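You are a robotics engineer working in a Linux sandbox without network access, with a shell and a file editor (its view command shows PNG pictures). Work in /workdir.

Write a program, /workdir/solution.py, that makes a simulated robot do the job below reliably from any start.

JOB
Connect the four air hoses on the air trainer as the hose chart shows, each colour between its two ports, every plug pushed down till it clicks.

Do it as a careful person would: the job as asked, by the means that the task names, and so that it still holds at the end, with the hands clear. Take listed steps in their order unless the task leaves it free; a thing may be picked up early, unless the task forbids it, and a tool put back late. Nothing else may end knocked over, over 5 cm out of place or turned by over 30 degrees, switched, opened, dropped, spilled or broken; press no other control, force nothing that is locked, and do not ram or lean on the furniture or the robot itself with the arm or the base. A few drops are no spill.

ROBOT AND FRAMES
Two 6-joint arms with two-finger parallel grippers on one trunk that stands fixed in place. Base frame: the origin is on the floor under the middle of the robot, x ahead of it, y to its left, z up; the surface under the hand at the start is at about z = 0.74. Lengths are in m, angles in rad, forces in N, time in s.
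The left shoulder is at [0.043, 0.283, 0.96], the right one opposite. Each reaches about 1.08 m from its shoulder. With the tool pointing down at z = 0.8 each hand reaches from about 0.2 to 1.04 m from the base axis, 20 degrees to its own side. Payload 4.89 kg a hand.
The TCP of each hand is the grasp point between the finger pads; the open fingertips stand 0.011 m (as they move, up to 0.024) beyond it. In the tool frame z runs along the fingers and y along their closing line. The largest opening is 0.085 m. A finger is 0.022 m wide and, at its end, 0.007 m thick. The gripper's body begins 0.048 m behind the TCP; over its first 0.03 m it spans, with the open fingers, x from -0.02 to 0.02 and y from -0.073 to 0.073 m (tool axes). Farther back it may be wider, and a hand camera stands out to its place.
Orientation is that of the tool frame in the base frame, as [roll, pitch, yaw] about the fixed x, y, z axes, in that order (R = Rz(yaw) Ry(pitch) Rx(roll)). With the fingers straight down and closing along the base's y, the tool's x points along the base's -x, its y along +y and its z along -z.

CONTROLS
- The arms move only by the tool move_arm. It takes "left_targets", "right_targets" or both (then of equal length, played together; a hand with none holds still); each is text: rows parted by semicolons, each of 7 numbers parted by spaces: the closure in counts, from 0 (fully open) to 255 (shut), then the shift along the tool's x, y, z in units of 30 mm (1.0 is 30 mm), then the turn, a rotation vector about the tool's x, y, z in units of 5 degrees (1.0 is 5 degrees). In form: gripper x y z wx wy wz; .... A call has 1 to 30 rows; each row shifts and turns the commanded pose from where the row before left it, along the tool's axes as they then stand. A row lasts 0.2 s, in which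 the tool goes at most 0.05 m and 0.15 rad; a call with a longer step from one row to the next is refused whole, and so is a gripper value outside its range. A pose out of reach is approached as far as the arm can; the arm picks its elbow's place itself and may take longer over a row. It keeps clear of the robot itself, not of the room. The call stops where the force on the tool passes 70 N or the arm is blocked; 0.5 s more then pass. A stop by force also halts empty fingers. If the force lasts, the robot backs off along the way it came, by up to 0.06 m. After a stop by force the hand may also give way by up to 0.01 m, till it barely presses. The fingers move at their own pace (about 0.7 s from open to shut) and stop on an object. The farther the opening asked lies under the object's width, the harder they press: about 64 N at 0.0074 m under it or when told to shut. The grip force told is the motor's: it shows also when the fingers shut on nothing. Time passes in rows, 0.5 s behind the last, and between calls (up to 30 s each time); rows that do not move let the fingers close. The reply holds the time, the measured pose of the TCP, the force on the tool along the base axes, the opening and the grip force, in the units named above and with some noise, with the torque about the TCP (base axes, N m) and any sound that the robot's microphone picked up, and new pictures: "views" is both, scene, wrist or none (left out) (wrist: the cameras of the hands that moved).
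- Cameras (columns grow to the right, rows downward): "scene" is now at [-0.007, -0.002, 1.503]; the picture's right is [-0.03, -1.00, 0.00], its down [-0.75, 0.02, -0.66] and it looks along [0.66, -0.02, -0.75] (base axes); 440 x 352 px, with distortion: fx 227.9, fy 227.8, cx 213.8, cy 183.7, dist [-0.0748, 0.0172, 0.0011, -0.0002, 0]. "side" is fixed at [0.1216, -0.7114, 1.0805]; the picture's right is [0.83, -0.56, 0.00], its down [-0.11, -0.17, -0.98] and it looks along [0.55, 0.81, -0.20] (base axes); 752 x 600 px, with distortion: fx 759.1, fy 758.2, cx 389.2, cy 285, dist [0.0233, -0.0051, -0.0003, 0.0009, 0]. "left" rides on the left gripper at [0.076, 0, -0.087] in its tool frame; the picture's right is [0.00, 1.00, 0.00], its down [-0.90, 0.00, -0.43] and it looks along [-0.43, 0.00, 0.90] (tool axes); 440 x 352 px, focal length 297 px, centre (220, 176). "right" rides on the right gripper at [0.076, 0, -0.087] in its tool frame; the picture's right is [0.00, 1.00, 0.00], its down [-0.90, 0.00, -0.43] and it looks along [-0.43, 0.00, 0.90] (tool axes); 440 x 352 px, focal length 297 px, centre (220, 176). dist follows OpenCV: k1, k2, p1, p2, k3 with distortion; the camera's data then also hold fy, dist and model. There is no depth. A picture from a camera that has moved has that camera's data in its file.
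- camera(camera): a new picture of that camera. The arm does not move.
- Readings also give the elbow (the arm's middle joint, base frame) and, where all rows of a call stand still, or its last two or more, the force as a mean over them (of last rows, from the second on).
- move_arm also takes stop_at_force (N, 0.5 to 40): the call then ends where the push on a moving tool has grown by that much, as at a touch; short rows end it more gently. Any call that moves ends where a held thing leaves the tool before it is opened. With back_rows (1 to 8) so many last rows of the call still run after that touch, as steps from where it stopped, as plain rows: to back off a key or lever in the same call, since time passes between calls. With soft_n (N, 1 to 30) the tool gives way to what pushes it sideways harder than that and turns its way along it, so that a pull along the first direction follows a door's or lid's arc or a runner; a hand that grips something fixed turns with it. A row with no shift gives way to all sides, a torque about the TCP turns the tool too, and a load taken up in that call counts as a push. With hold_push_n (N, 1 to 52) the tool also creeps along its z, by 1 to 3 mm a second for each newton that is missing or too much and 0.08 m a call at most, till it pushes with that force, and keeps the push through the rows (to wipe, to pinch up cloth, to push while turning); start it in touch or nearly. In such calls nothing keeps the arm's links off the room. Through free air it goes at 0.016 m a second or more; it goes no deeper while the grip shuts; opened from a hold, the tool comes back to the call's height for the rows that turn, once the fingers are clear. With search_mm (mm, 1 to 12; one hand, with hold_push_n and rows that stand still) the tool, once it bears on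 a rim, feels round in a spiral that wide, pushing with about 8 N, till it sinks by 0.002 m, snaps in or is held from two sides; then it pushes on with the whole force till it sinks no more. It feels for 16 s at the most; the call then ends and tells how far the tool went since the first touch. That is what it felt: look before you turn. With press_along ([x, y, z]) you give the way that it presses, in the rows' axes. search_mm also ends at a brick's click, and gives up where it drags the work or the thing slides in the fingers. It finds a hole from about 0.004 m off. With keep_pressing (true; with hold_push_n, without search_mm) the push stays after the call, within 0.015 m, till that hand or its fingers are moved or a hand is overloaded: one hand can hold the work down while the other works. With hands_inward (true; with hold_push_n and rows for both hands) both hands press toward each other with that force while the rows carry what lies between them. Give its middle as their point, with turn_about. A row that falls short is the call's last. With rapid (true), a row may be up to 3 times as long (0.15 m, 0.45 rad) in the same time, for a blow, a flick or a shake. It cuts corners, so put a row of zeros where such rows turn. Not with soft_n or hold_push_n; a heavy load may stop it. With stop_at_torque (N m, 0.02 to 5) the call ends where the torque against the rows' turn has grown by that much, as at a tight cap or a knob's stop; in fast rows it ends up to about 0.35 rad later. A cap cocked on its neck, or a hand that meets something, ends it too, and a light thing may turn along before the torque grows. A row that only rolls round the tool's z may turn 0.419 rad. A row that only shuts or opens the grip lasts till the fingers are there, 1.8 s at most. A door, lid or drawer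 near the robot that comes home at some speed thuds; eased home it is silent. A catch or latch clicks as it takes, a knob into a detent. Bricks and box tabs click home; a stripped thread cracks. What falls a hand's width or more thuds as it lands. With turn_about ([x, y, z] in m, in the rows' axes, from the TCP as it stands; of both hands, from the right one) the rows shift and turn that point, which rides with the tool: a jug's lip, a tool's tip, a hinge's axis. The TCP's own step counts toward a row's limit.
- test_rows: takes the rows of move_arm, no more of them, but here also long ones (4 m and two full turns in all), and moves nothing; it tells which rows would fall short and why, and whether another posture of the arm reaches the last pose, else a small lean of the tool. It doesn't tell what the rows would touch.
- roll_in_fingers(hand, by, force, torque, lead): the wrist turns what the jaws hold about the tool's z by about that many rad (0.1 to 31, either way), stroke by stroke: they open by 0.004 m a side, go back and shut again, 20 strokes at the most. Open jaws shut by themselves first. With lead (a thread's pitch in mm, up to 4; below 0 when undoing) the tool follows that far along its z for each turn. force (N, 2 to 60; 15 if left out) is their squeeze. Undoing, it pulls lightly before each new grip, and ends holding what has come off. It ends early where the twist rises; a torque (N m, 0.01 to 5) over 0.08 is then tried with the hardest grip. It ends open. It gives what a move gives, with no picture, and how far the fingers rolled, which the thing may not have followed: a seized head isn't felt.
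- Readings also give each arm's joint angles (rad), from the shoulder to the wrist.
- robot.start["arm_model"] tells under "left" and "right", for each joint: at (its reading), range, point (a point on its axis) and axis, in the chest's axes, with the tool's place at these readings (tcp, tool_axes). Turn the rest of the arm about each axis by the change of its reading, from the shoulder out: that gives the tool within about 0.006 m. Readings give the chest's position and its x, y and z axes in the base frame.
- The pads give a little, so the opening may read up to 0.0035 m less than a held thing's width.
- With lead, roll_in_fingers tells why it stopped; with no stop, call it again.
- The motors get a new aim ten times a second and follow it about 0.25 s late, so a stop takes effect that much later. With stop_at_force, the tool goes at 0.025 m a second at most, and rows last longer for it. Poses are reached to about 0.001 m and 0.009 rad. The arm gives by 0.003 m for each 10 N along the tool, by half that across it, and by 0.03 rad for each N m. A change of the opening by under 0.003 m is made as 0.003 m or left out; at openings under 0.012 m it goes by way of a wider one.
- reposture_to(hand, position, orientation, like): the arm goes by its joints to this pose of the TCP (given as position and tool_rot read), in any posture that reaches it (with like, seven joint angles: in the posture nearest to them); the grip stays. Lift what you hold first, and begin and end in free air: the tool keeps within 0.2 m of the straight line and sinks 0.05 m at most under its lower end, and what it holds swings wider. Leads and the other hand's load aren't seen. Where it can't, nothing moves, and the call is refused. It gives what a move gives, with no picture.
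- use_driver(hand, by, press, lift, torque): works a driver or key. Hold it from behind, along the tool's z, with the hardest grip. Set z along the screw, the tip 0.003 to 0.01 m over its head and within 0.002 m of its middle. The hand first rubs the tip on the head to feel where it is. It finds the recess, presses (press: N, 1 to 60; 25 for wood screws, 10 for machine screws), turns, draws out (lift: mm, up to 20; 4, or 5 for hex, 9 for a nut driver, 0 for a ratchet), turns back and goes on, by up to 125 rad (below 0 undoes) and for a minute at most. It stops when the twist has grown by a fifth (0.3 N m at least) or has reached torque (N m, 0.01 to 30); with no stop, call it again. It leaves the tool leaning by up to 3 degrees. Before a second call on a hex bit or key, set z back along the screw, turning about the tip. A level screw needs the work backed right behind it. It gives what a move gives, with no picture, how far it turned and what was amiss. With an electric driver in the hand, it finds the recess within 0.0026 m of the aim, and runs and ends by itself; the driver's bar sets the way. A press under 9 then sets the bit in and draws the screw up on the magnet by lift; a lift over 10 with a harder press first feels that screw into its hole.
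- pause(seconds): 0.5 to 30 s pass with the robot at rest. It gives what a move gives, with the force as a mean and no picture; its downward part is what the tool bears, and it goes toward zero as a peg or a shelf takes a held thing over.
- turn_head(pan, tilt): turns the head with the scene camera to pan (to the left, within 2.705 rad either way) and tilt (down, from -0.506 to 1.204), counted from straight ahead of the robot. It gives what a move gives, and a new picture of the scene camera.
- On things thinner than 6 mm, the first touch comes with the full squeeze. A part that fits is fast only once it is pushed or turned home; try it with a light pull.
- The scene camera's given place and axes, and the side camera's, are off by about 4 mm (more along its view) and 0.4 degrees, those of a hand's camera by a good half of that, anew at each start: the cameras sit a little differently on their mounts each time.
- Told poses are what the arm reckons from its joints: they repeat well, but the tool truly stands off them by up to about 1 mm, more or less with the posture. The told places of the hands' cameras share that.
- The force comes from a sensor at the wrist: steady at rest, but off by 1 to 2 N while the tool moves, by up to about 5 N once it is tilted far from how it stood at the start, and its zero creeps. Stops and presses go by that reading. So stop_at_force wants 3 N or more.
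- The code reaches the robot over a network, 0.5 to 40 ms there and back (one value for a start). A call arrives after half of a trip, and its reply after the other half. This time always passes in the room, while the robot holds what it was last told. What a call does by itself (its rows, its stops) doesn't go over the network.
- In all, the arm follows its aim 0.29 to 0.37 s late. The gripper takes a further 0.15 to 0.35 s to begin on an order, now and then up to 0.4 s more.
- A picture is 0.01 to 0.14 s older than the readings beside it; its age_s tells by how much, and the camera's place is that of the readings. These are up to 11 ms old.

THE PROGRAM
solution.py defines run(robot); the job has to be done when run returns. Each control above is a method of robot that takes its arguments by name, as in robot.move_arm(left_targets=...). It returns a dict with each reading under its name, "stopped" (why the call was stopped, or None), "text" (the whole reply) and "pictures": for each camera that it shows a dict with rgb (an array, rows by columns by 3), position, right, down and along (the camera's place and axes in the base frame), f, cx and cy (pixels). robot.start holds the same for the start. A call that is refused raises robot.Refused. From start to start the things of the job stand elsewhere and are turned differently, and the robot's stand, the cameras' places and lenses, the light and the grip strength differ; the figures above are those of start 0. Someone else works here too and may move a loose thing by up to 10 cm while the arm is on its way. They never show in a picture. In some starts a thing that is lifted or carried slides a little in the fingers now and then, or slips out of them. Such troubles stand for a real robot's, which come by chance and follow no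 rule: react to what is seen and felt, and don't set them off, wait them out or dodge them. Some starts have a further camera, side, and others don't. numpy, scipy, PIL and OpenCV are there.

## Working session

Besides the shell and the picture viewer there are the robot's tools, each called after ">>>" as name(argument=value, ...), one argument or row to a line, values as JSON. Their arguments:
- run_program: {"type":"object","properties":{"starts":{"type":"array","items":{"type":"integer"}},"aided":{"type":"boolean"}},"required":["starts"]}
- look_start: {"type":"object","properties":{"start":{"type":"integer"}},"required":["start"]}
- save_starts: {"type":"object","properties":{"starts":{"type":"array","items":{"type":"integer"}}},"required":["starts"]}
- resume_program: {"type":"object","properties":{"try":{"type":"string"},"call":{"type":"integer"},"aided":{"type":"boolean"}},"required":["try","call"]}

Start 0 reads:
t: 0.0
left_position: [0.5111, 0.2303, 1.0465]
left_tool_rot: [-3.142, 0.0, 3.141]
left_force: [0.0, 0.0, 0.0]
left_moment: [0.0, 0.0, 0.0]
left_finger_gap: 0.0851
left_finger_force: 0.0
left_joint angles: [0.12, -0.023, 0.0, 1.841, 1.819, 1.571, 0.12]
left_elbow: [0.05, 0.414, 1.385]
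right_position: [0.7145, -0.3066, 1.011]
right_tool_rot: [-3.141, 0.002, -3.141]
right_force: [0.0, 0.0, 0.0]
right_moment: [0.0, 0.0, 0.0]
right_finger_gap: 0.0851
right_finger_force: 0.0
right_joint angles: [-0.031, 0.414, 0.0, 1.407, 1.82, 1.571, -0.031]
right_elbow: [0.2309, -0.4179, 1.3492]
chest position: [0.0001, 0.0002, 0.9599]
chest axes: [[1.0, -0.0004, 0.0], [0.0004, 1.0, 0.0], [0.0, 0.0, 1.0]]
head pan, tilt: [-0.024, 0.85]
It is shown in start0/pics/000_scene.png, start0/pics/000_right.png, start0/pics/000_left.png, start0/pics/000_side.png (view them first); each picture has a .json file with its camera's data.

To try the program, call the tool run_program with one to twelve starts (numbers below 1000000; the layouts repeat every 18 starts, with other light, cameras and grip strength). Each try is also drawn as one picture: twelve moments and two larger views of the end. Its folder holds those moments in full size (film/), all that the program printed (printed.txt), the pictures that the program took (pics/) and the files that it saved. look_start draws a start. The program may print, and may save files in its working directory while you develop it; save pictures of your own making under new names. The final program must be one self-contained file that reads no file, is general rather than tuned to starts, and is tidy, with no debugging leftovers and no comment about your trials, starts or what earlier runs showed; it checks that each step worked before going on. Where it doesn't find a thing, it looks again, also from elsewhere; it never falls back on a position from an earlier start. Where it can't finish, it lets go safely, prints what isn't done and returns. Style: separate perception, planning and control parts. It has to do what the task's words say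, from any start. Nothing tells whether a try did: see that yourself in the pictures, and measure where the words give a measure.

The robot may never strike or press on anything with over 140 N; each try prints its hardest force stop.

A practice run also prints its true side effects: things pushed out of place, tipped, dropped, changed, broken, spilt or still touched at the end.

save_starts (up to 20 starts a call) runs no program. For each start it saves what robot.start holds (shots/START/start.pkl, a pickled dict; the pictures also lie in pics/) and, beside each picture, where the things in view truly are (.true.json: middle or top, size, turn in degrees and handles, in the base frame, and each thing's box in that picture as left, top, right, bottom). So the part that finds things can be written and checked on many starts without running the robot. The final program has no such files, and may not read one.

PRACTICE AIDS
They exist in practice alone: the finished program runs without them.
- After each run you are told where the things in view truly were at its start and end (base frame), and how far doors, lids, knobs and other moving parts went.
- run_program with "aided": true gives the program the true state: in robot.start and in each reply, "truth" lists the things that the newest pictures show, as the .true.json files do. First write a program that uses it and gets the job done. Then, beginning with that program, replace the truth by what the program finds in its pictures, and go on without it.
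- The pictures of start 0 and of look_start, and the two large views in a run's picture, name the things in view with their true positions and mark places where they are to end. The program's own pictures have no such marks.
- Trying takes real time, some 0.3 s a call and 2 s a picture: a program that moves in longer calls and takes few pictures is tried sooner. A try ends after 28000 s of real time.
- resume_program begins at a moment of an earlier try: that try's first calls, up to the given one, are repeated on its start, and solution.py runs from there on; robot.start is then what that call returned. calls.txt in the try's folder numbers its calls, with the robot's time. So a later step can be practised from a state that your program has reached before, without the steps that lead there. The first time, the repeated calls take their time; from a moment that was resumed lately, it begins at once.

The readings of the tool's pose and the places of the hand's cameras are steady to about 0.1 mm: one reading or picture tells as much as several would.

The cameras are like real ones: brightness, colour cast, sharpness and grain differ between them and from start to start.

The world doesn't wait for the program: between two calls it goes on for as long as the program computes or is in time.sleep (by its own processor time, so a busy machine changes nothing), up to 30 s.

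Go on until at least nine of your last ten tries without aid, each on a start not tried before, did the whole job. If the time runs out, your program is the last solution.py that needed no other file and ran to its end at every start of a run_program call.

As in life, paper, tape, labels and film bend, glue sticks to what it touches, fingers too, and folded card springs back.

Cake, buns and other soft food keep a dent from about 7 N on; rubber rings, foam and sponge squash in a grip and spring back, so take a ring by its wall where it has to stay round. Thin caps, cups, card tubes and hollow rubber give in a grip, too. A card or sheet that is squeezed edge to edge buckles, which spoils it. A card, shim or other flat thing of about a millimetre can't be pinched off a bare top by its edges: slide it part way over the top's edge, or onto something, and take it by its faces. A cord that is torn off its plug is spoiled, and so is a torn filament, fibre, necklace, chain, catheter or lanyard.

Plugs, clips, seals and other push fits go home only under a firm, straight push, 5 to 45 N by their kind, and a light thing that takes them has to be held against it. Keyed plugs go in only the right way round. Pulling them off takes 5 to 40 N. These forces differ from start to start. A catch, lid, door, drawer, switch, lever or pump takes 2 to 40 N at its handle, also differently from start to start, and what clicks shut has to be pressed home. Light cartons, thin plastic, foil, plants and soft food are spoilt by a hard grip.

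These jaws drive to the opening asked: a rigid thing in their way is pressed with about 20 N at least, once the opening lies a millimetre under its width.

```bash
cd /workdir; ls -laR . | head -50; for f in start0/pics/*.json; do echo $f; cat $f; echo; done; nproc; free -g; python3 -c "import cv2, scipy, numpy, sys; print(cv2.__version__, scipy.__version__, numpy.__version__, sys.version)"
```

```text
.:
total 16
drwxr-xr-x  4 agent agent 4096 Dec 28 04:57 .
drwxr-xr-x 22 root  root  4096 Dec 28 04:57 ..
drwxr-xr-x  2 agent agent 4096 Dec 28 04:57 pics
drwxr-xr-x  3 agent agent 4096 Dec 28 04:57 start0

./pics:
total 8
drwxr-xr-x 2 agent agent 4096 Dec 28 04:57 .
drwxr-xr-x 4 agent agent 4096 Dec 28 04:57 ..

./start0:
total 12
drwxr-xr-x 3 agent agent 4096 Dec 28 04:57 .
drwxr-xr-x 4 agent agent 4096 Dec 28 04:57 ..
drwxr-xr-x 2 agent agent 4096 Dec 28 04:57 pics

./start0/pics:
total 1248
drwxr-xr-x 2 agent agent   4096 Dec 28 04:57 .
drwxr-xr-x 3 agent agent   4096 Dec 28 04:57 ..
-rw-r--r-- 1 agent agent    195 Jan  1  1970 000_left.json
-rw-r--r-- 1 agent agent 194456 Jan  1  1970 000_left.png
-rw-r--r-- 1 agent agent    197 Jan  1  1970 000_right.json
-rw-r--r-- 1 agent agent 185429 Jan  1  1970 000_right.png
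-rw-r--r-- 1 agent agent    277 Jan  1  1970 000_scene.json
-rw-r--r-- 1 agent agent 258340 Jan  1  1970 000_scene.png
-rw-r--r-- 1 agent agent    277 Jan  1  1970 000_side.json
-rw-r--r-- 1 agent agent 603905 Jan  1  1970 000_side.png
start0/pics/000_left.json
{"position": [0.4364, 0.2307, 1.1328], "right": [-0.0003, 1.0, 0.0006], "down": [0.9029, 0.0001, 0.4301], "along": [0.4301, 0.0007, -0.9029], "f": 297.4, "cx": 220.0, "cy": 176.0, "age_s": 0.052}
start0/pics/000_right.json
{"position": [0.6383, -0.3065, 1.0971], "right": [-0.0003, 1.0, 0.0007], "down": [0.9023, -0.0001, 0.4311], "along": [0.4311, 0.0008, -0.9023], "f": 297.4, "cx": 220.0, "cy": 176.0, "age_s": 0.033}
start0/pics/000_scene.json
{"position": [-0.007, -0.002, 1.503], "right": [-0.0256, -0.9997, 0.0], "down": [-0.7512, 0.0192, -0.6598], "along": [0.6596, -0.0169, -0.7514], "f": 227.9, "cx": 213.8, "cy": 183.7, "fy": 227.8, "dist": [-0.0748, 0.0172, 0.0011, -0.0002, 0], "model": "radial", "age_s": 0.031}
start0/pics/000_side.json
{"position": [0.1216, -0.7114, 1.0805], "right": [0.8305, -0.557, 0.0], "down": [-0.1121, -0.1672, -0.9795], "along": [0.5455, 0.8135, -0.2014], "f": 759.1, "cx": 389.2, "cy": 285.0, "fy": 758.2, "dist": [0.0233, -0.0051, -0.0003, 0.0009, 0], "model": "radial", "age_s": 0.091}
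2
               total        used        free      shared  buff/cache   available
Mem:               3           0           3           0           0           3
Swap:              0           0           0
4.12.0 1.16.1 2.3.5 3.13.15 (main, Aug  5 2026, 12:25:43) [GCC 15.3.0]
```

View /workdir/start0/pics/000_scene.png

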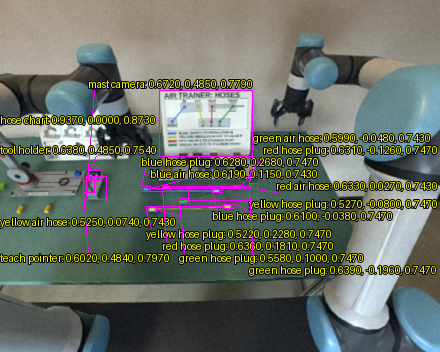

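View /workdir/start0/pics/000_right.png

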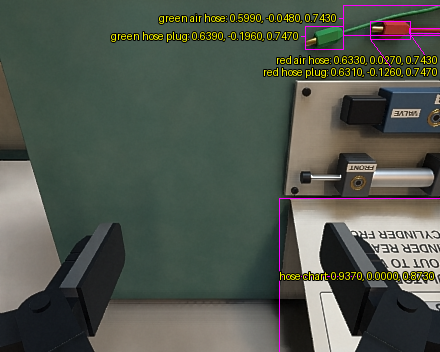

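View /workdir/start0/pics/000_left.png

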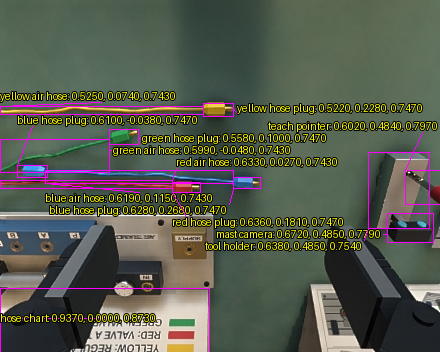

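View /workdir/start0/pics/000_side.png

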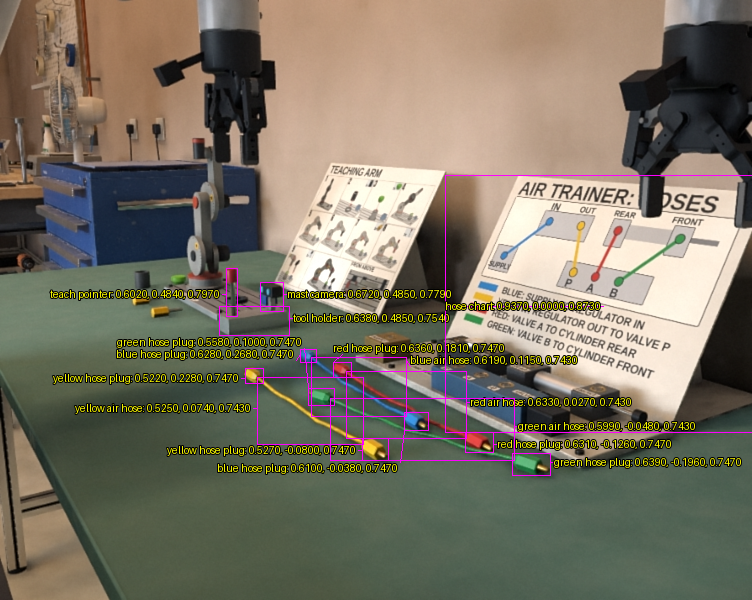

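>>> save_starts(
  starts=[0,1,2,3,4,5,6,7,8,9,10,11,12,13,14,15,16,17],
)

```text
shots/0: start.pkl, pics/000_scene.true.json, pics/000_right.true.json, pics/000_left.true.json, pics/000_side.true.json
shots/1: start.pkl, pics/000_scene.true.json, pics/000_right.true.json, pics/000_left.true.json, pics/000_side.true.json
shots/2: start.pkl, pics/000_scene.true.json, pics/000_right.true.json, pics/000_left.true.json, pics/000_side.true.json
shots/3: start.pkl, pics/000_scene.true.json, pics/000_right.true.json, pics/000_left.true.json, pics/000_side.true.json
shots/4: start.pkl, pics/000_scene.true.json, pics/000_right.true.json, pics/000_left.true.json, pics/000_side.true.json
shots/5: start.pkl, pics/000_scene.true.json, pics/000_right.true.json, pics/000_left.true.json, pics/000_side.true.json
shots/6: start.pkl, pics/000_scene.true.json, pics/000_right.true.json, pics/000_left.true.json, pics/000_side.true.json
shots/7: start.pkl, pics/000_scene.true.json, pics/000_right.true.json, pics/000_left.true.json, pics/000_side.true.json
shots/8: start.pkl, pics/000_scene.true.json, pics/000_right.true.json, pics/000_left.true.json, pics/000_side.true.json
shots/9: start.pkl, pics/000_scene.true.json, pics/000_right.true.json, pics/000_left.true.json, pics/000_side.true.json
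shots/10: start.pkl, pics/000_scene.true.json, pics/000_right.true.json, pics/000_left.true.json, pics/000_side.true.json
shots/11: start.pkl, pics/000_scene.true.json, pics/000_right.true.json, pics/000_left.true.json, pics/000_side.true.json
shots/12: start.pkl, pics/000_scene.true.json, pics/000_right.true.json, pics/000_left.true.json, pics/000_side.true.json
shots/13: start.pkl, pics/000_scene.true.json, pics/000_right.true.json, pics/000_left.true.json, pics/000_side.true.json
shots/14: start.pkl, pics/000_scene.true.json, pics/000_right.true.json, pics/000_left.true.json, pics/000_side.true.json
shots/15: start.pkl, pics/000_scene.true.json, pics/000_right.true.json, pics/000_left.true.json, pics/000_side.true.json
shots/16: start.pkl, pics/000_scene.true.json, pics/000_right.true.json, pics/000_left.true.json, pics/000_side.true.json
shots/17: start.pkl, pics/000_scene.true.json, pics/000_right.true.json, pics/000_left.true.json, pics/000_side.true.json
```

```bash
cd /workdir; ls shots/0 shots/0/pics; cat shots/0/pics/000_scene.true.json; echo; python3 -c "
import pickle
d=pickle.load(open('shots/0/start.pkl','rb'))
for k,v in d.items():
    if k=='pictures':
        for c,p in v.items(): print(c,{kk:(vv.shape if hasattr(vv,'shape') else vv) for kk,vv in p.items()})
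    else: print(k,':',v)
"
```

```text
shots/0:
pics
start.pkl

shots/0/pics:
000_left.json
000_left.png
000_left.true.json
000_right.json
000_right.png
000_right.true.json
000_scene.json
000_scene.png
000_scene.true.json
000_side.json
000_side.png
000_side.true.json
{"time_s": 0.0, "things": [{"name": "blue air hose", "centre": [0.619, 0.115, 0.743], "corners": [[0.611, -0.02, 0.747], [0.627, 0.25, 0.747], [0.627, 0.25, 0.747], [0.611, -0.02, 0.747]], "top_z": 0.747, "box": [150, 188, 212, 191]}, {"name": "blue hose plug", "centre": [0.628, 0.268, 0.747], "size": [0.015, 0.017, 0.039], "yaw": -28.0, "tilt": 90, "foot_top_z": [0.74, 0.755], "box": [141, 186, 150, 191]}, {"name": "blue hose plug", "centre": [0.61, -0.038, 0.747], "size": [0.015, 0.017, 0.039], "yaw": -161.0, "tilt": 90, "foot_top_z": [0.74, 0.755], "box": [212, 188, 222, 192]}, {"name": "yellow air hose", "centre": [0.525, 0.074, 0.743], "corners": [[0.526, -0.061, 0.747], [0.526, -0.061, 0.747], [0.522, 0.209, 0.747], [0.522, 0.209, 0.747]], "top_z": 0.747, "box": [156, 206, 223, 209]}, {"name": "yellow hose plug", "centre": [0.522, 0.228, 0.747], "size": [0.015, 0.017, 0.039], "yaw": 76.0, "tilt": 90, "foot_top_z": [0.74, 0.755], "box": [146, 206, 156, 211]}, {"name": "yellow hose plug", "centre": [0.527, -0.08, 0.747], "size": [0.015, 0.017, 0.039], "yaw": 103.0, "tilt": 90, "foot_top_z": [0.74, 0.755], "box": [223, 204, 233, 208]}, {"name": "red air hose", "centre": [0.633, 0.027, 0.743], "corners": [[0.631, -0.108, 0.747], [0.631, -0.108, 0.747], [0.635, 0.162, 0.747], [0.635, 0.162, 0.747]], "top_z": 0.747, "box": [171, 186, 233, 188]}, {"name": "red hose plug", "centre": [0.636, 0.181, 0.747], "size": [0.015, 0.017, 0.039], "yaw": 95.0, "tilt": 90, "foot_top_z": [0.74, 0.755], "box": [162, 186, 171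, 189]}, {"name": "red hose plug", "centre": [0.631, -0.126, 0.747], "size": [0.015, 0.017, 0.039], "yaw": 76.0, "tilt": 90, "foot_top_z": [0.74, 0.755], "box": [233, 185, 241, 188]}, {"name": "green air hose", "centre": [0.599, -0.048, 0.743], "corners": [[0.634, -0.178, 0.747], [0.634, -0.178, 0.747], [0.563, 0.082, 0.747], [0.563, 0.082, 0.747]], "top_z": 0.747, "box": [188, 186, 249, 200]}, {"name": "green hose plug", "centre": [0.558, 0.1, 0.747], "size": [0.015, 0.017, 0.039], "yaw": -18.0, "tilt": 90, "foot_top_z": [0.74, 0.755], "box": [179, 198, 189, 203]}, {"name": "green hose plug", "centre": [0.639, -0.196, 0.747], "size": [0.015, 0.017, 0.039], "yaw": -123.0, "tilt": 90, "foot_top_z": [0.74, 0.755], "box": [249, 183, 257, 187]}, {"name": "teach pointer", "centre": [0.602, 0.484, 0.797], "size": [0.018, 0.018, 0.105], "yaw": -90.0, "tilt": 2, "foot_top_z": [0.744, 0.849], "box": [83, 177, 94, 192]}, {"name": "mast camera", "centre": [0.672, 0.485, 0.779], "size": [0.024, 0.048, 0.07], "yaw": 0.0, "tilt": 0, "foot_top_z": [0.744, 0.814], "box": [88, 170, 101, 180]}, {"name": "tool holder", "centre": [0.638, 0.485, 0.754], "size": [0.044, 0.11, 0.028], "yaw": -90.0, "tilt": 0, "foot_top_z": [0.74, 0.768], "box": [86, 176, 106, 199]}, {"name": "hose chart", "centre": [0.937, 0.0, 0.873], "size": [0.42, 0.193, 0.265], "yaw": -90.0, "tilt": 0, "foot_top_z": [0.74, 1.005], "box": [159, 90, 252, 156]}]}
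stopped : None
text : t: 0.0
left_position: [0.5111, 0.2303, 1.0465]
left_tool_rot: [-3.142, 0.0, 3.141]
left_force: [0.0, 0.0, 0.0]
left_moment: [0.0, 0.0, 0.0]
left_finger_gap: 0.0851
left_finger_force: 0.0
left_joint angles: [0.12, -0.023, 0.0, 1.841, 1.819, 1.571, 0.12]
left_elbow: [0.05, 0.414, 1.385]
right_position: [0.7145, -0.3066, 1.011]
right_tool_rot: [-3.141, 0.002, -3.141]
right_force: [0.0, 0.0, 0.0]
right_moment: [0.0, 0.0, 0.0]
right_finger_gap: 0.0851
right_finger_force: 0.0
right_joint angles: [-0.031, 0.414, 0.0, 1.407, 1.82, 1.571, -0.031]
right_elbow: [0.2309, -0.4179, 1.3492]
chest position: [0.0001, 0.0002, 0.9599]
chest axes: [[1.0, -0.0004, 0.0], [0.0004, 1.0, 0.0], [0.0, 0.0, 1.0]]
head pan, tilt: [-0.024, 0.85]
t : 0.0
left_position : [0.5111, 0.2303, 1.0465]
left_tool_rot : [-3.142, 0.0, 3.141]
left_force : [0.0, 0.0, 0.0]
left_moment : [0.0, 0.0, 0.0]
left_finger_gap : 0.0851
left_finger_force : 0.0
left_joint angles : [0.12, -0.023, 0.0, 1.841, 1.819, 1.571, 0.12]
left_elbow : [0.05, 0.414, 1.385]
right_position : [0.7145, -0.3066, 1.011]
right_tool_rot : [-3.141, 0.002, -3.141]
right_force : [0.0, 0.0, 0.0]
right_moment : [0.0, 0.0, 0.0]
right_finger_gap : 0.0851
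right_finger_force : 0.0
right_joint angles : [-0.031, 0.414, 0.0, 1.407, 1.82, 1.571, -0.031]
right_elbow : [0.2309, -0.4179, 1.3492]
chest position : [0.0001, 0.0002, 0.9599]
chest axes : [[1.0, -0.0004, 0.0], [0.0004, 1.0, 0.0], [0.0, 0.0, 1.0]]
head pan, tilt : [-0.024, 0.85]
scene {'position': (3,), 'right': (3,), 'down': (3,), 'along': (3,), 'f': 227.9, 'cx': 213.8, 'cy': 183.7, 'fy': 227.8, 'dist': (5,), 'model': 'radial', 'age_s': 0.031, 'rgb': (352, 440, 3)}
right {'position': (3,), 'right': (3,), 'down': (3,), 'along': (3,), 'f': 297.4, 'cx': 220.0, 'cy': 176.0, 'age_s': 0.033, 'rgb': (352, 440, 3)}
left {'position': (3,), 'right': (3,), 'down': (3,), 'along': (3,), 'f': 297.4, 'cx': 220.0, 'cy': 176.0, 'age_s': 0.052, 'rgb': (352, 440, 3)}
side {'position': (3,), 'right': (3,), 'down': (3,), 'along': (3,), 'f': 759.1, 'cx': 389.2, 'cy': 285.0, 'fy': 758.2, 'dist': (5,), 'model': 'radial', 'age_s': 0.091, 'rgb': (600, 752, 3)}
arm_model : {'left': {'at': [0.1206, -0.02199, 0.0, 1.84045, 1.81846, 1.57097, 0.12025], 'range': [[-2.96706, 2.96706], [-1.65806, 1.95477], [0.0, 0.0], [0.03491, 2.86234], [-1.15192, 4.76475], [-2.96706, 2.96706], [-3.05433, 3.05433]], 'point': [[0.06, 0.42, 0.0], [0.0434, 0.283, 0.0], [0.0434, 0.283, 0.0], [0.0499, 0.4142, 0.4249], [0.4272, 0.3684, 0.3287], [0.4119, 0.2424, 0.3287], [0.5112, 0.2303, 0.2287]], 'axis': [[0.0, 0.0, -1.0], [0.1203, 0.9927, 0.0], [0.0, 0.0, 0.0], [0.1203, 0.9927, 0.0], [-0.1203, -0.9927, 0.0], [0.9927, -0.1203, -0.0002], [0.0002, -0.0002, 1.0]], 'slides': [False, False, False, False, False, False, False], 'tcp': [0.5111, 0.2304, 0.0867], 'tool_axes': [[-1.0, 0.0003, 0.0002], [0.0003, 1.0, 0.0002], [-0.0002, 0.0002, -1.0]]}, 'right': {'at': [-0.03142, 0.41312, 0.0, 1.40621, 1.82055, 1.5701, -0.03142], 'range':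 [[-2.96706, 2.96706], [-1.65806, 1.95477], [0.0, 0.0], [0.03491, 2.86234], [-1.15192, 4.76475], [-2.96706, 2.96706], [-3.05433, 3.05433]], 'point': [[0.06, -0.42, 0.0], [0.0643, -0.2821, 0.0], [0.0643, -0.2821, 0.0], [0.2308, -0.4184, 0.3893], [0.6105, -0.4303, 0.2928], [0.6145, -0.3034, 0.2928], [0.7146, -0.3064, 0.193]], 'axis': [[0.0, 0.0, 1.0], [0.0314, 0.9995, 0.0], [0.0, 0.0, 0.0], [0.0314, 0.9995, 0.0], [-0.0314, -0.9995, 0.0], [-0.9995, 0.0314, -0.0013], [0.0013, 0.0006, -1.0]], 'slides': [False, False, False, False, False, False, False], 'tcp': [0.7148, -0.3063, 0.0509], 'tool_axes': [[-1.0, 0.0, -0.0013], [0.0, 1.0, 0.0006], [0.0013, 0.0006, -1.0]]}}
```

```bash
cd /workdir; mkdir -p view; cat > mont.py <<'E'
import pickle,cv2,numpy as np
S=[pickle.load(open(f'shots/{i}/start.pkl','rb')) for i in range(18)]
for i,s in enumerate(S): print(i,list(s['pictures']),s['left_position'],s['right_position'],s['chest position'] if 'chest position' in s else '')
for cam in ['scene','side']:
  ims=[]
  for i,s in enumerate(S):
    if cam in s['pictures']:
        im=s['pictures'][cam]['rgb'][...,::-1].copy()
        cv2.putText(im,str(i),(5,25),0,0.8,(0,0,255),2); ims.append(im)
  n=4 if cam=='scene' else 2
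  per=n*3 if cam=='scene' else 4
  for k in range(0,len(ims),per):
    g=ims[k:k+per]
    while len(g)%n: g.append(np.zeros_like(g[0]))
    cv2.imwrite(f'view/{cam}_{k//per}.png',np.vstack([np.hstack(g[j:j+n]) for j in range(0,len(g),n)]))
E
python3 mont.py; ls view
```

```text
0 ['scene', 'right', 'left', 'side'] [0.5111, 0.2303, 1.0465] [0.7145, -0.3066, 1.011] [0.0001, 0.0002, 0.9599]
1 ['scene', 'right', 'left', 'side'] [0.5193, 0.3365, 1.0716] [0.5497, -0.1098, 1.0574] [-0.0002, 0.0001, 0.9601]
2 ['scene', 'right', 'left', 'side'] [0.5979, 0.283, 1.0926] [0.5802, -0.314, 1.085] [0.0001, -0.0001, 0.96]
3 ['scene', 'right', 'left', 'side'] [0.6824, 0.2665, 1.0301] [0.5987, -0.2208, 1.083] [0.0001, -0.0001, 0.96]
4 ['scene', 'right', 'left', 'side'] [0.5393, 0.153, 1.0912] [0.5753, -0.3988, 1.0675] [0.0001, 0.0002, 0.9601]
5 ['scene', 'right', 'left', 'side'] [0.6082, 0.2151, 1.0696] [0.525, -0.1964, 1.04] [0.0, -0.0001, 0.9599]
6 ['scene', 'right', 'left', 'side'] [0.5545, 0.2318, 0.9994] [0.5282, -0.187, 1.0315] [0.0001, 0.0001, 0.9599]
7 ['scene', 'right', 'left', 'side'] [0.5214, 0.2057, 1.0957] [0.6027, -0.1887, 0.999] [-0.0001, 0.0001, 0.96]
8 ['scene', 'right', 'left', 'side'] [0.6199, 0.3048, 1.0377] [0.5503, -0.1062, 1.0252] [0.0, -0.0001, 0.9601]
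9 ['scene', 'right', 'left', 'side'] [0.688, 0.258, 1.0155] [0.6277, -0.3191, 1.0782] [-0.0002, -0.0, 0.96]
10 ['scene', 'right', 'left', 'side'] [0.5779, 0.1771, 1.0068] [0.6545, -0.3909, 1.0985] [0.0001, 0.0001, 0.9601]
11 ['scene', 'right', 'left', 'side'] [0.5849, 0.2838, 0.9974] [0.5439, -0.1336, 1.0471] [-0.0002, 0.0001, 0.96]
12 ['scene', 'right', 'left', 'side'] [0.5822, 0.2813, 1.005] [0.6385, -0.3143, 1.0993] [0.0, -0.0002, 0.9598]
13 ['scene', 'right', 'left', 'side'] [0.5381, 0.1573, 1.059] [0.5045, -0.3995, 1.0392] [-0.0001, 0.0001, 0.9601]
14 ['scene', 'right', 'left', 'side'] [0.6565, 0.4379, 0.9963] [0.5491, -0.1113, 1.0168] [0.0, -0.0001, 0.9599]
15 ['scene', 'right', 'left', 'side'] [0.6106, 0.3618, 1.0962] [0.6192, -0.2016, 1.0518] [0.0001, -0.0002, 0.96]
16 ['scene', 'right', 'left', 'side'] [0.5414, 0.1455, 1.0396] [0.5569, -0.2826, 1.0362] [-0.0, -0.0, 0.9598]
17 ['scene', 'right', 'left', 'side'] [0.5097, 0.2335, 1.0728] [0.5677, -0.3058, 1.0697] [-0.0001, 0.0002, 0.96]
scene_0.png
scene_1.png
side_0.png
side_1.png
side_2.png
side_3.png
side_4.png
```

View /workdir/view/scene_0.png

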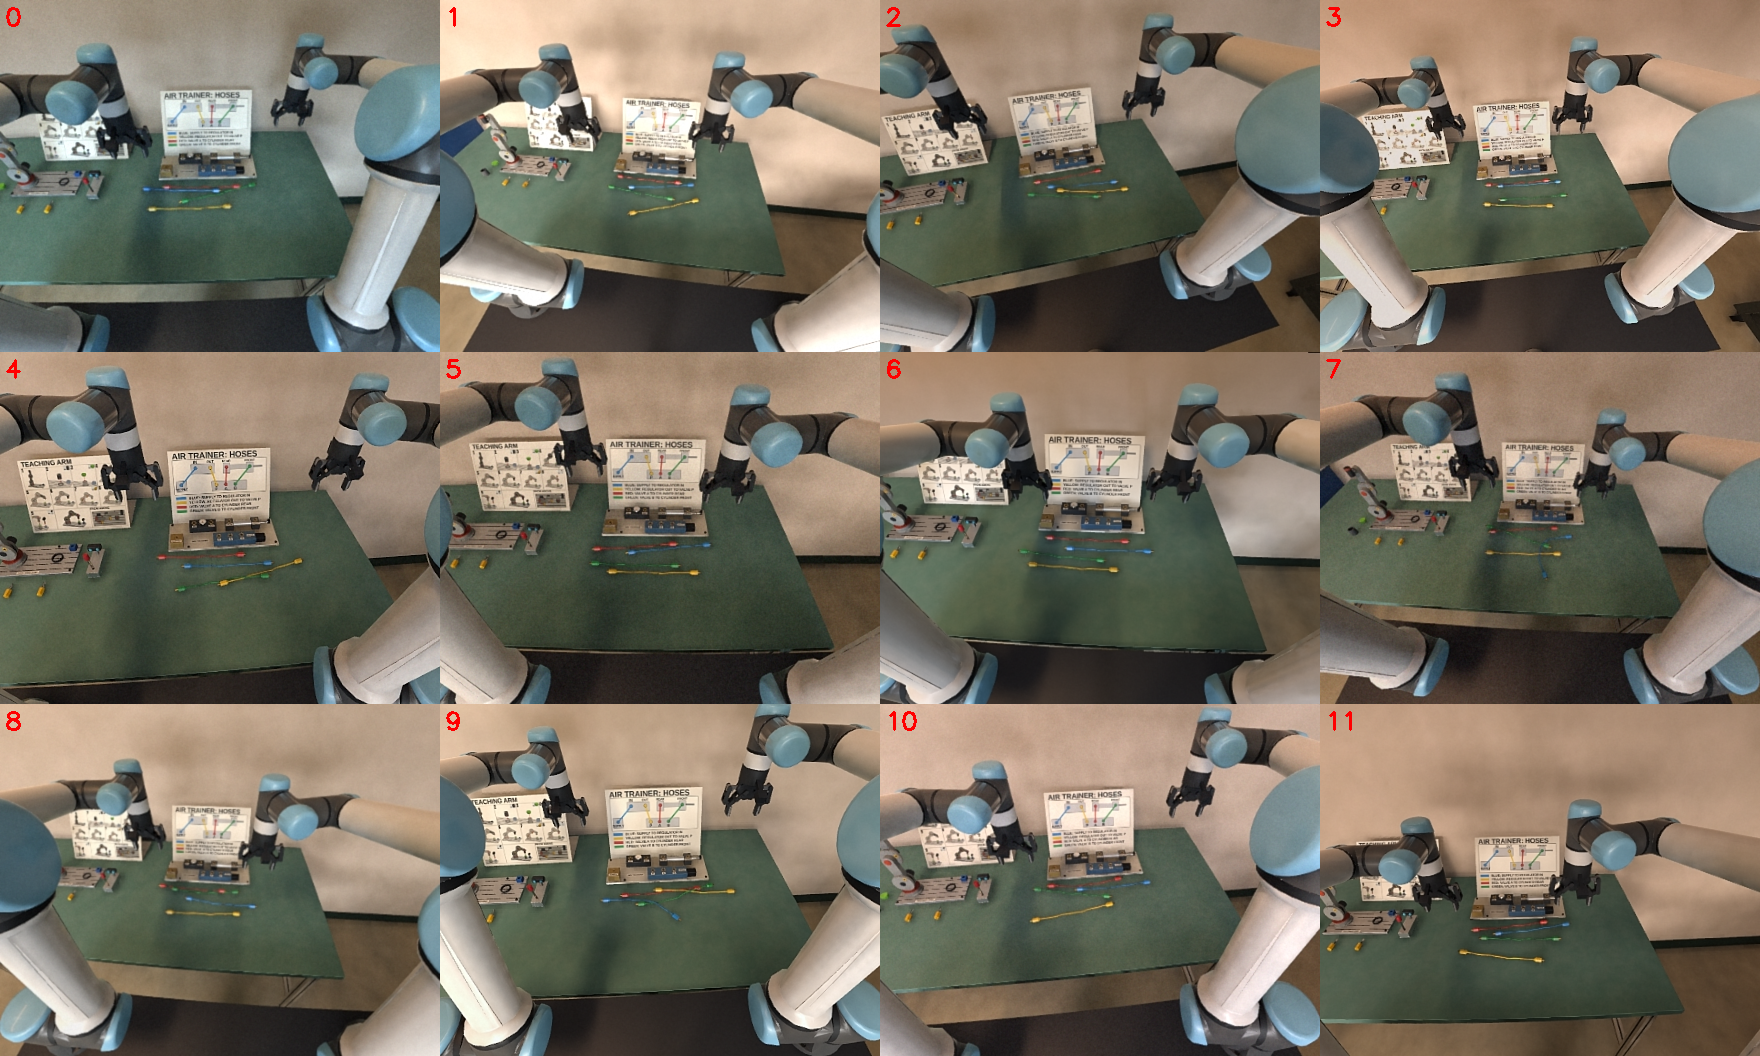

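View /workdir/view/side_0.png

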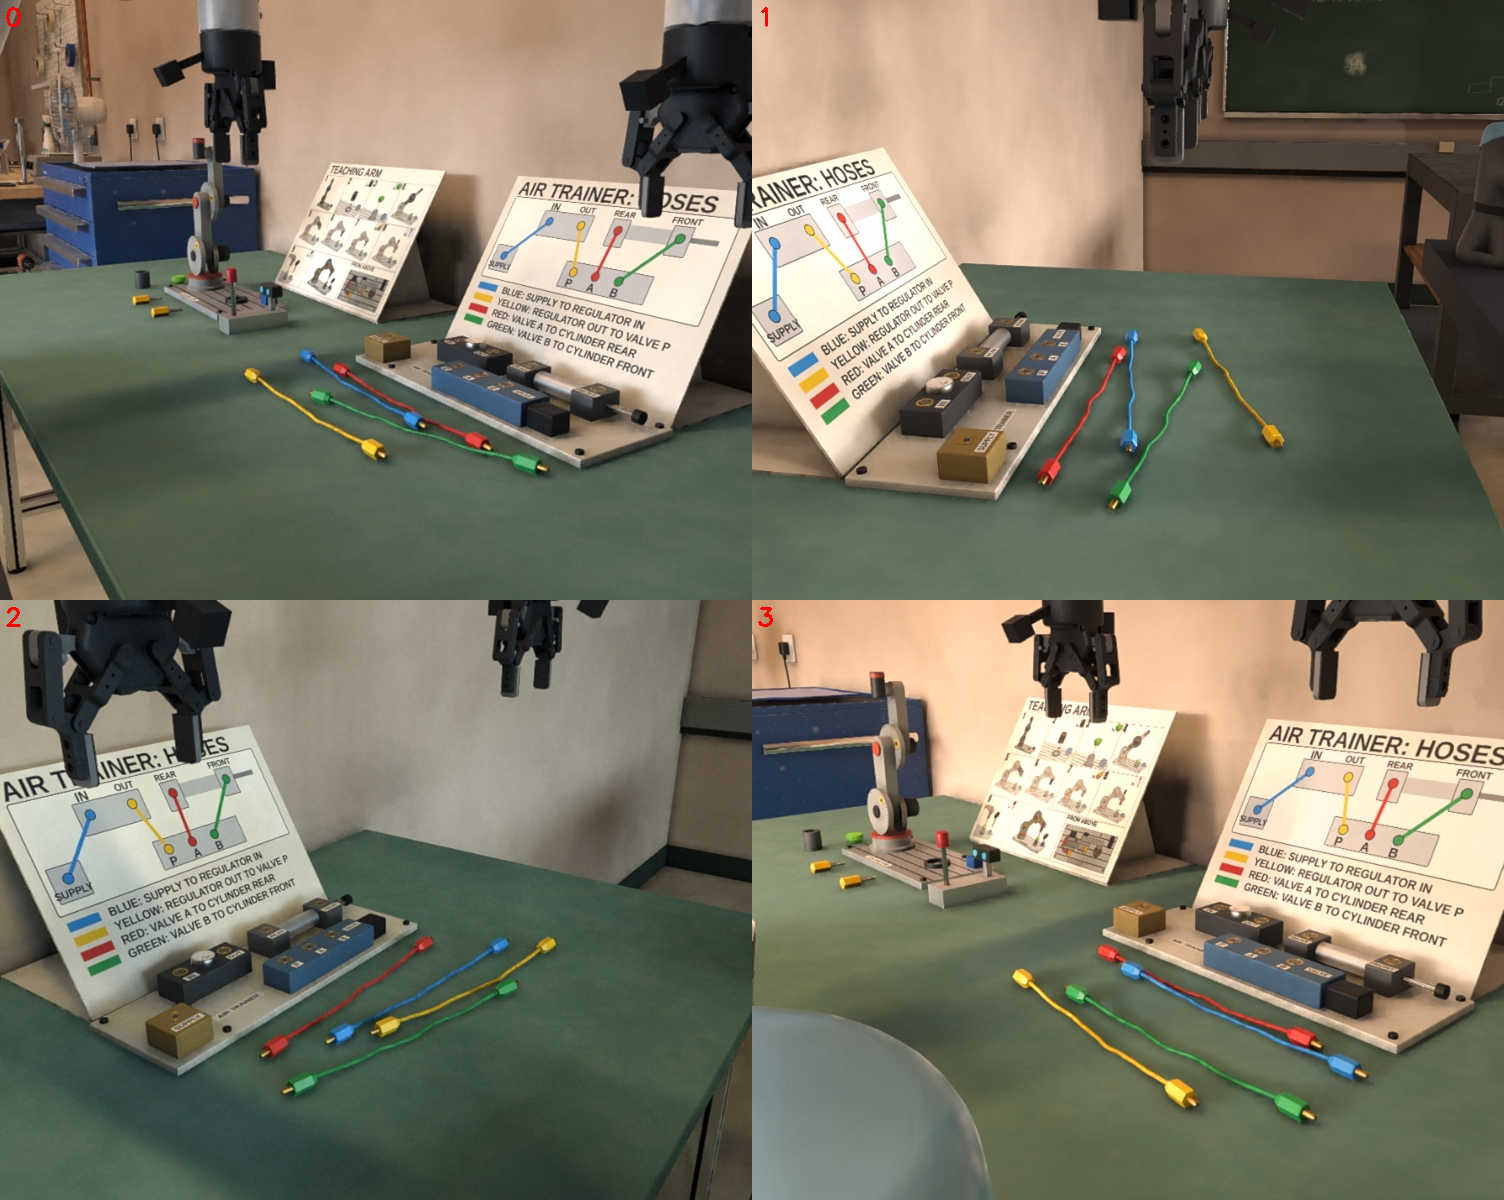

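View /workdir/view/side_1.png

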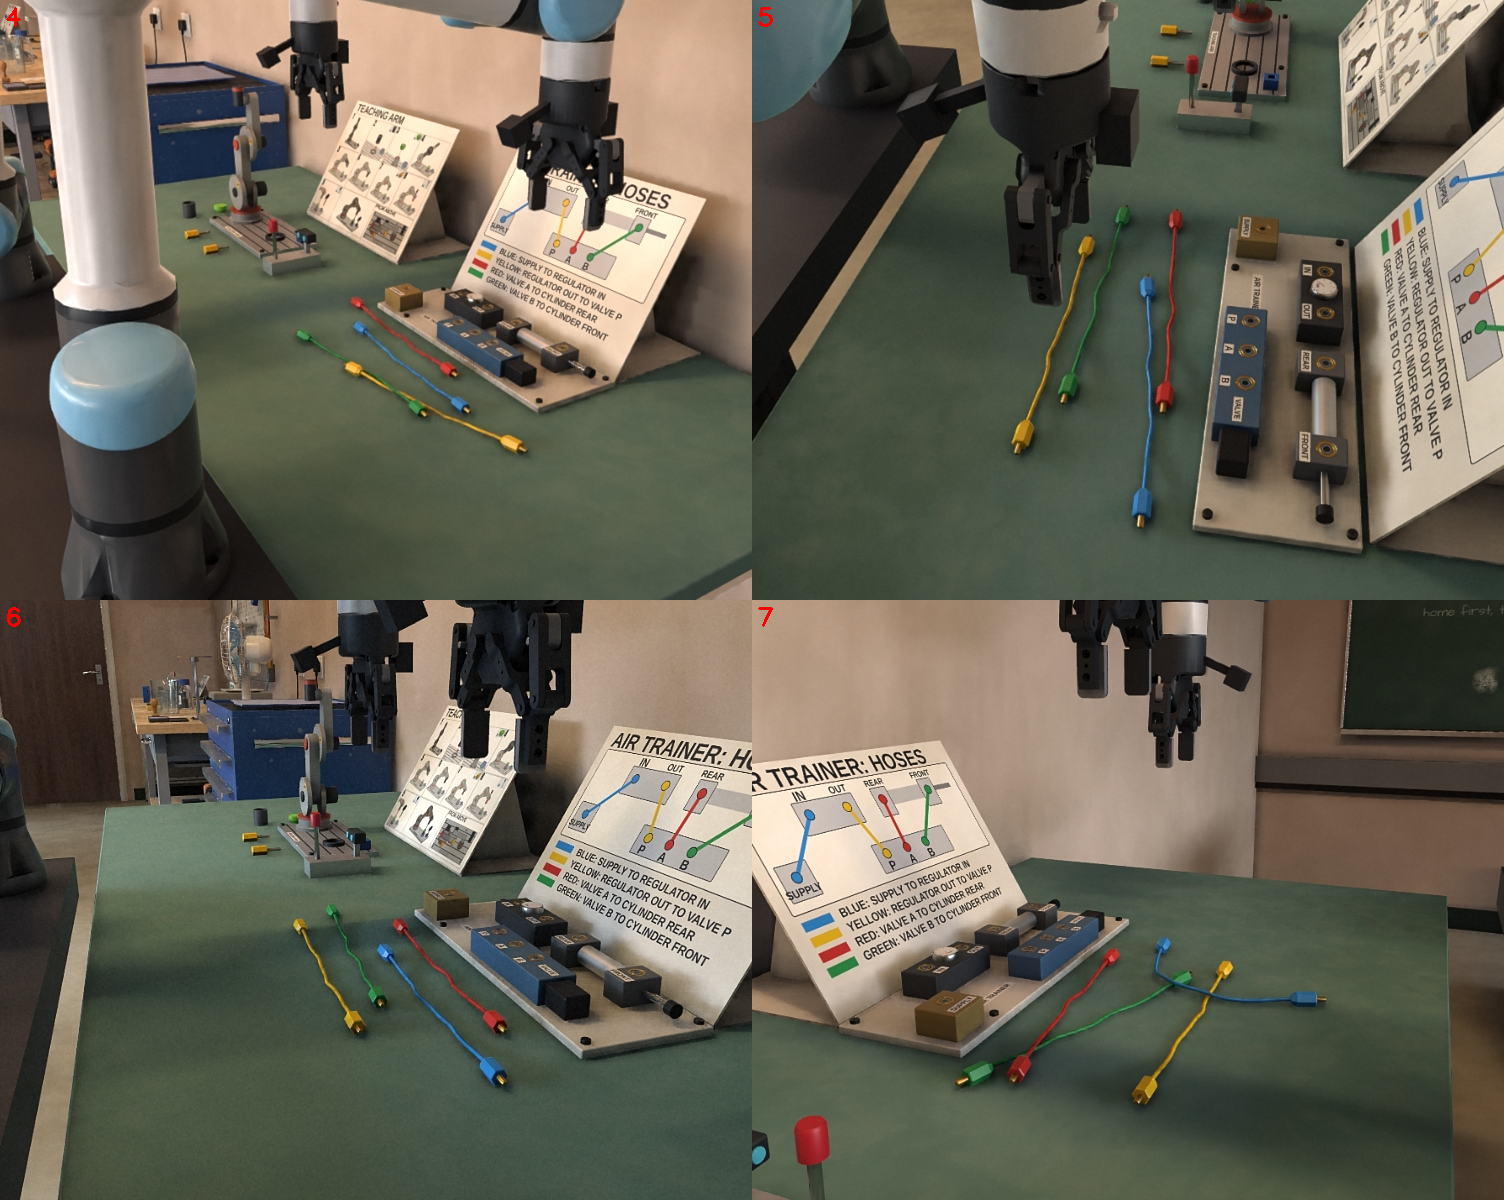

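```bash
cd /workdir; cat > mont2.py <<'E'
import pickle,cv2,numpy as np,json,glob
ims=[]
for i in range(8,18):
    s=pickle.load(open(f'shots/{i}/start.pkl','rb'))
    im=cv2.resize(s['pictures']['side']['rgb'][...,::-1],None,fx=.62,fy=.62,interpolation=cv2.INTER_AREA)
    cv2.putText(im,str(i),(5,25),0,0.8,(0,0,255),2); ims.append(im)
while len(ims)%4: ims.append(np.zeros_like(ims[0]))
cv2.imwrite('view/side_rest.png',np.vstack([np.hstack(ims[j:j+4]) for j in range(0,len(ims),4)]))
for i in range(18):
    T={}
    for f in glob.glob(f'shots/{i}/pics/*.true.json'):
        for t in json.load(open(f))['things']:
            T[(t['name'],tuple(t['centre']))]=t
    s=''
    for (n,c),t in sorted(T.items()):
        if 'plug' in n: s+=f" {n[0]}({c[0]:.2f},{c[1]:.2f})" + (f"z{c[2]}" if abs(c[2]-.747)>.0015 else '')
        if 'chart' in n: s2=f" chart{c[:2]} {t['yaw']}"
    print(i,s,s2,set(n for n,c in T if 'hose' not in n)-{'teach pointer','mast camera','tool holder'})
E
python3 mont2.py
```

```text
0  b(0.61,-0.04) b(0.63,0.27) g(0.56,0.10) g(0.64,-0.20) r(0.63,-0.13) r(0.64,0.18) y(0.52,0.23) y(0.53,-0.08)  chart(0.937, 0.0) -90.0 set()
1  b(0.58,0.20) b(0.63,-0.10) g(0.54,0.00) g(0.57,0.30) r(0.64,-0.03) r(0.65,0.28) y(0.43,0.17) y(0.54,-0.12)  chart(0.937, 0.0) -90.0 set()
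2  b(0.56,-0.23) b(0.59,0.07) g(0.49,-0.13) g(0.57,0.17) r(0.63,0.13) r(0.64,-0.17) y(0.50,-0.27) y(0.56,0.03)  chart(0.937, 0.0) -90.0 set()
3  b(0.62,-0.21) b(0.62,0.10) g(0.53,-0.22) g(0.54,0.08) r(0.63,-0.15) r(0.64,0.15) y(0.47,-0.14) y(0.52,0.16)  chart(0.937, 0.0) -90.0 set()
4  b(0.55,-0.26) b(0.56,0.05) g(0.46,0.07) g(0.49,-0.23) r(0.59,-0.16) r(0.60,0.15) y(0.47,-0.08) y(0.55,-0.37)  chart(0.937, 0.0) -90.0 set()
5  b(0.55,0.10) b(0.58,-0.21) g(0.49,-0.08) g(0.49,0.23) r(0.56,0.23) r(0.59,-0.07) y(0.46,-0.15) y(0.46,0.16)  chart(0.887, 0.0) -90.0 set()
6  b(0.54,-0.18) b(0.54,0.13) g(0.49,0.00) g(0.52,0.31) r(0.59,-0.09) r(0.59,0.22) y(0.45,-0.05) y(0.46,0.26)  chart(0.887, 0.05) -90.0 set()
7  b(0.39,-0.03) b(0.60,-0.14) g(0.54,-0.04) g(0.65,0.25) r(0.61,0.23) r(0.65,-0.07) y(0.49,0.22) y(0.50,-0.08)  chart(0.937, 0.0) -90.0 set()
8  b(0.59,-0.13) b(0.62,0.17) g(0.67,0.26) g(0.68,-0.05) r(0.68,0.01) r(0.69,0.32) y(0.53,0.25) y(0.54,-0.06)  chart(0.937, 0.0) -90.0 set()
9  b(0.45,-0.11) b(0.55,0.17) g(0.52,0.03) g(0.60,-0.27)z0.749 r(0.57,0.09) r(0.59,-0.21) y(0.56,-0.35) y(0.59,-0.04)  chart(0.937, 0.0) -90.0 {'arm leaflet'}
10  b(0.66,-0.02) b(0.67,-0.33) g(0.61,-0.14) g(0.68,0.16) r(0.69,0.10) r(0.71,-0.20) y(0.52,0.16) y(0.57,-0.14)  chart(0.937, 0.0) -90.0 set()
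11  b(0.69,0.14) b(0.74,-0.17) g(0.66,-0.12) g(0.67,0.19) r(0.72,0.23) r(0.75,-0.07) y(0.55,-0.04) y(0.60,0.27)  chart(0.937, 0.0) -90.0 set()
12  b(0.61,-0.07) b(0.65,0.24) g(0.56,0.07) g(0.65,-0.23) r(0.63,0.16) r(0.65,-0.15) y(0.46,0.07) y(0.57,-0.22)  chart(0.937, 0.0) -90.0 set()
13  b(0.51,-0.30) b(0.53,0.01) g(0.44,0.09) g(0.49,-0.21) r(0.59,0.04) r(0.59,-0.26) y(0.54,-0.08) y(0.58,-0.38)  chart(0.937, 0.0) -90.0 set()
14  b(0.59,-0.12) b(0.60,0.19) g(0.51,0.35) g(0.58,0.05) r(0.61,-0.04) r(0.62,0.26) y(0.45,0.30) y(0.51,0.00)  chart(0.937, 0.0) -90.0 {'arm leaflet'}
15  b(0.61,-0.17) b(0.63,0.13) g(0.61,0.02) g(0.63,0.32) r(0.65,0.22) r(0.68,-0.08) y(0.55,0.21) y(0.56,-0.09)  chart(0.937, 0.0) -90.0 set()
16  b(0.59,0.17) b(0.59,-0.13) g(0.54,-0.12) g(0.64,0.17) r(0.64,-0.20) r(0.71,0.09)z0.758 y(0.47,0.09) y(0.50,-0.22)  chart(0.937, 0.0) -90.0 set()
17  b(0.53,-0.25) b(0.56,0.05) g(0.51,0.25) g(0.53,-0.06) r(0.56,0.16) r(0.59,-0.15) y(0.46,0.07) y(0.47,-0.24)  chart(0.937, 0.0) -90.0 set()
```

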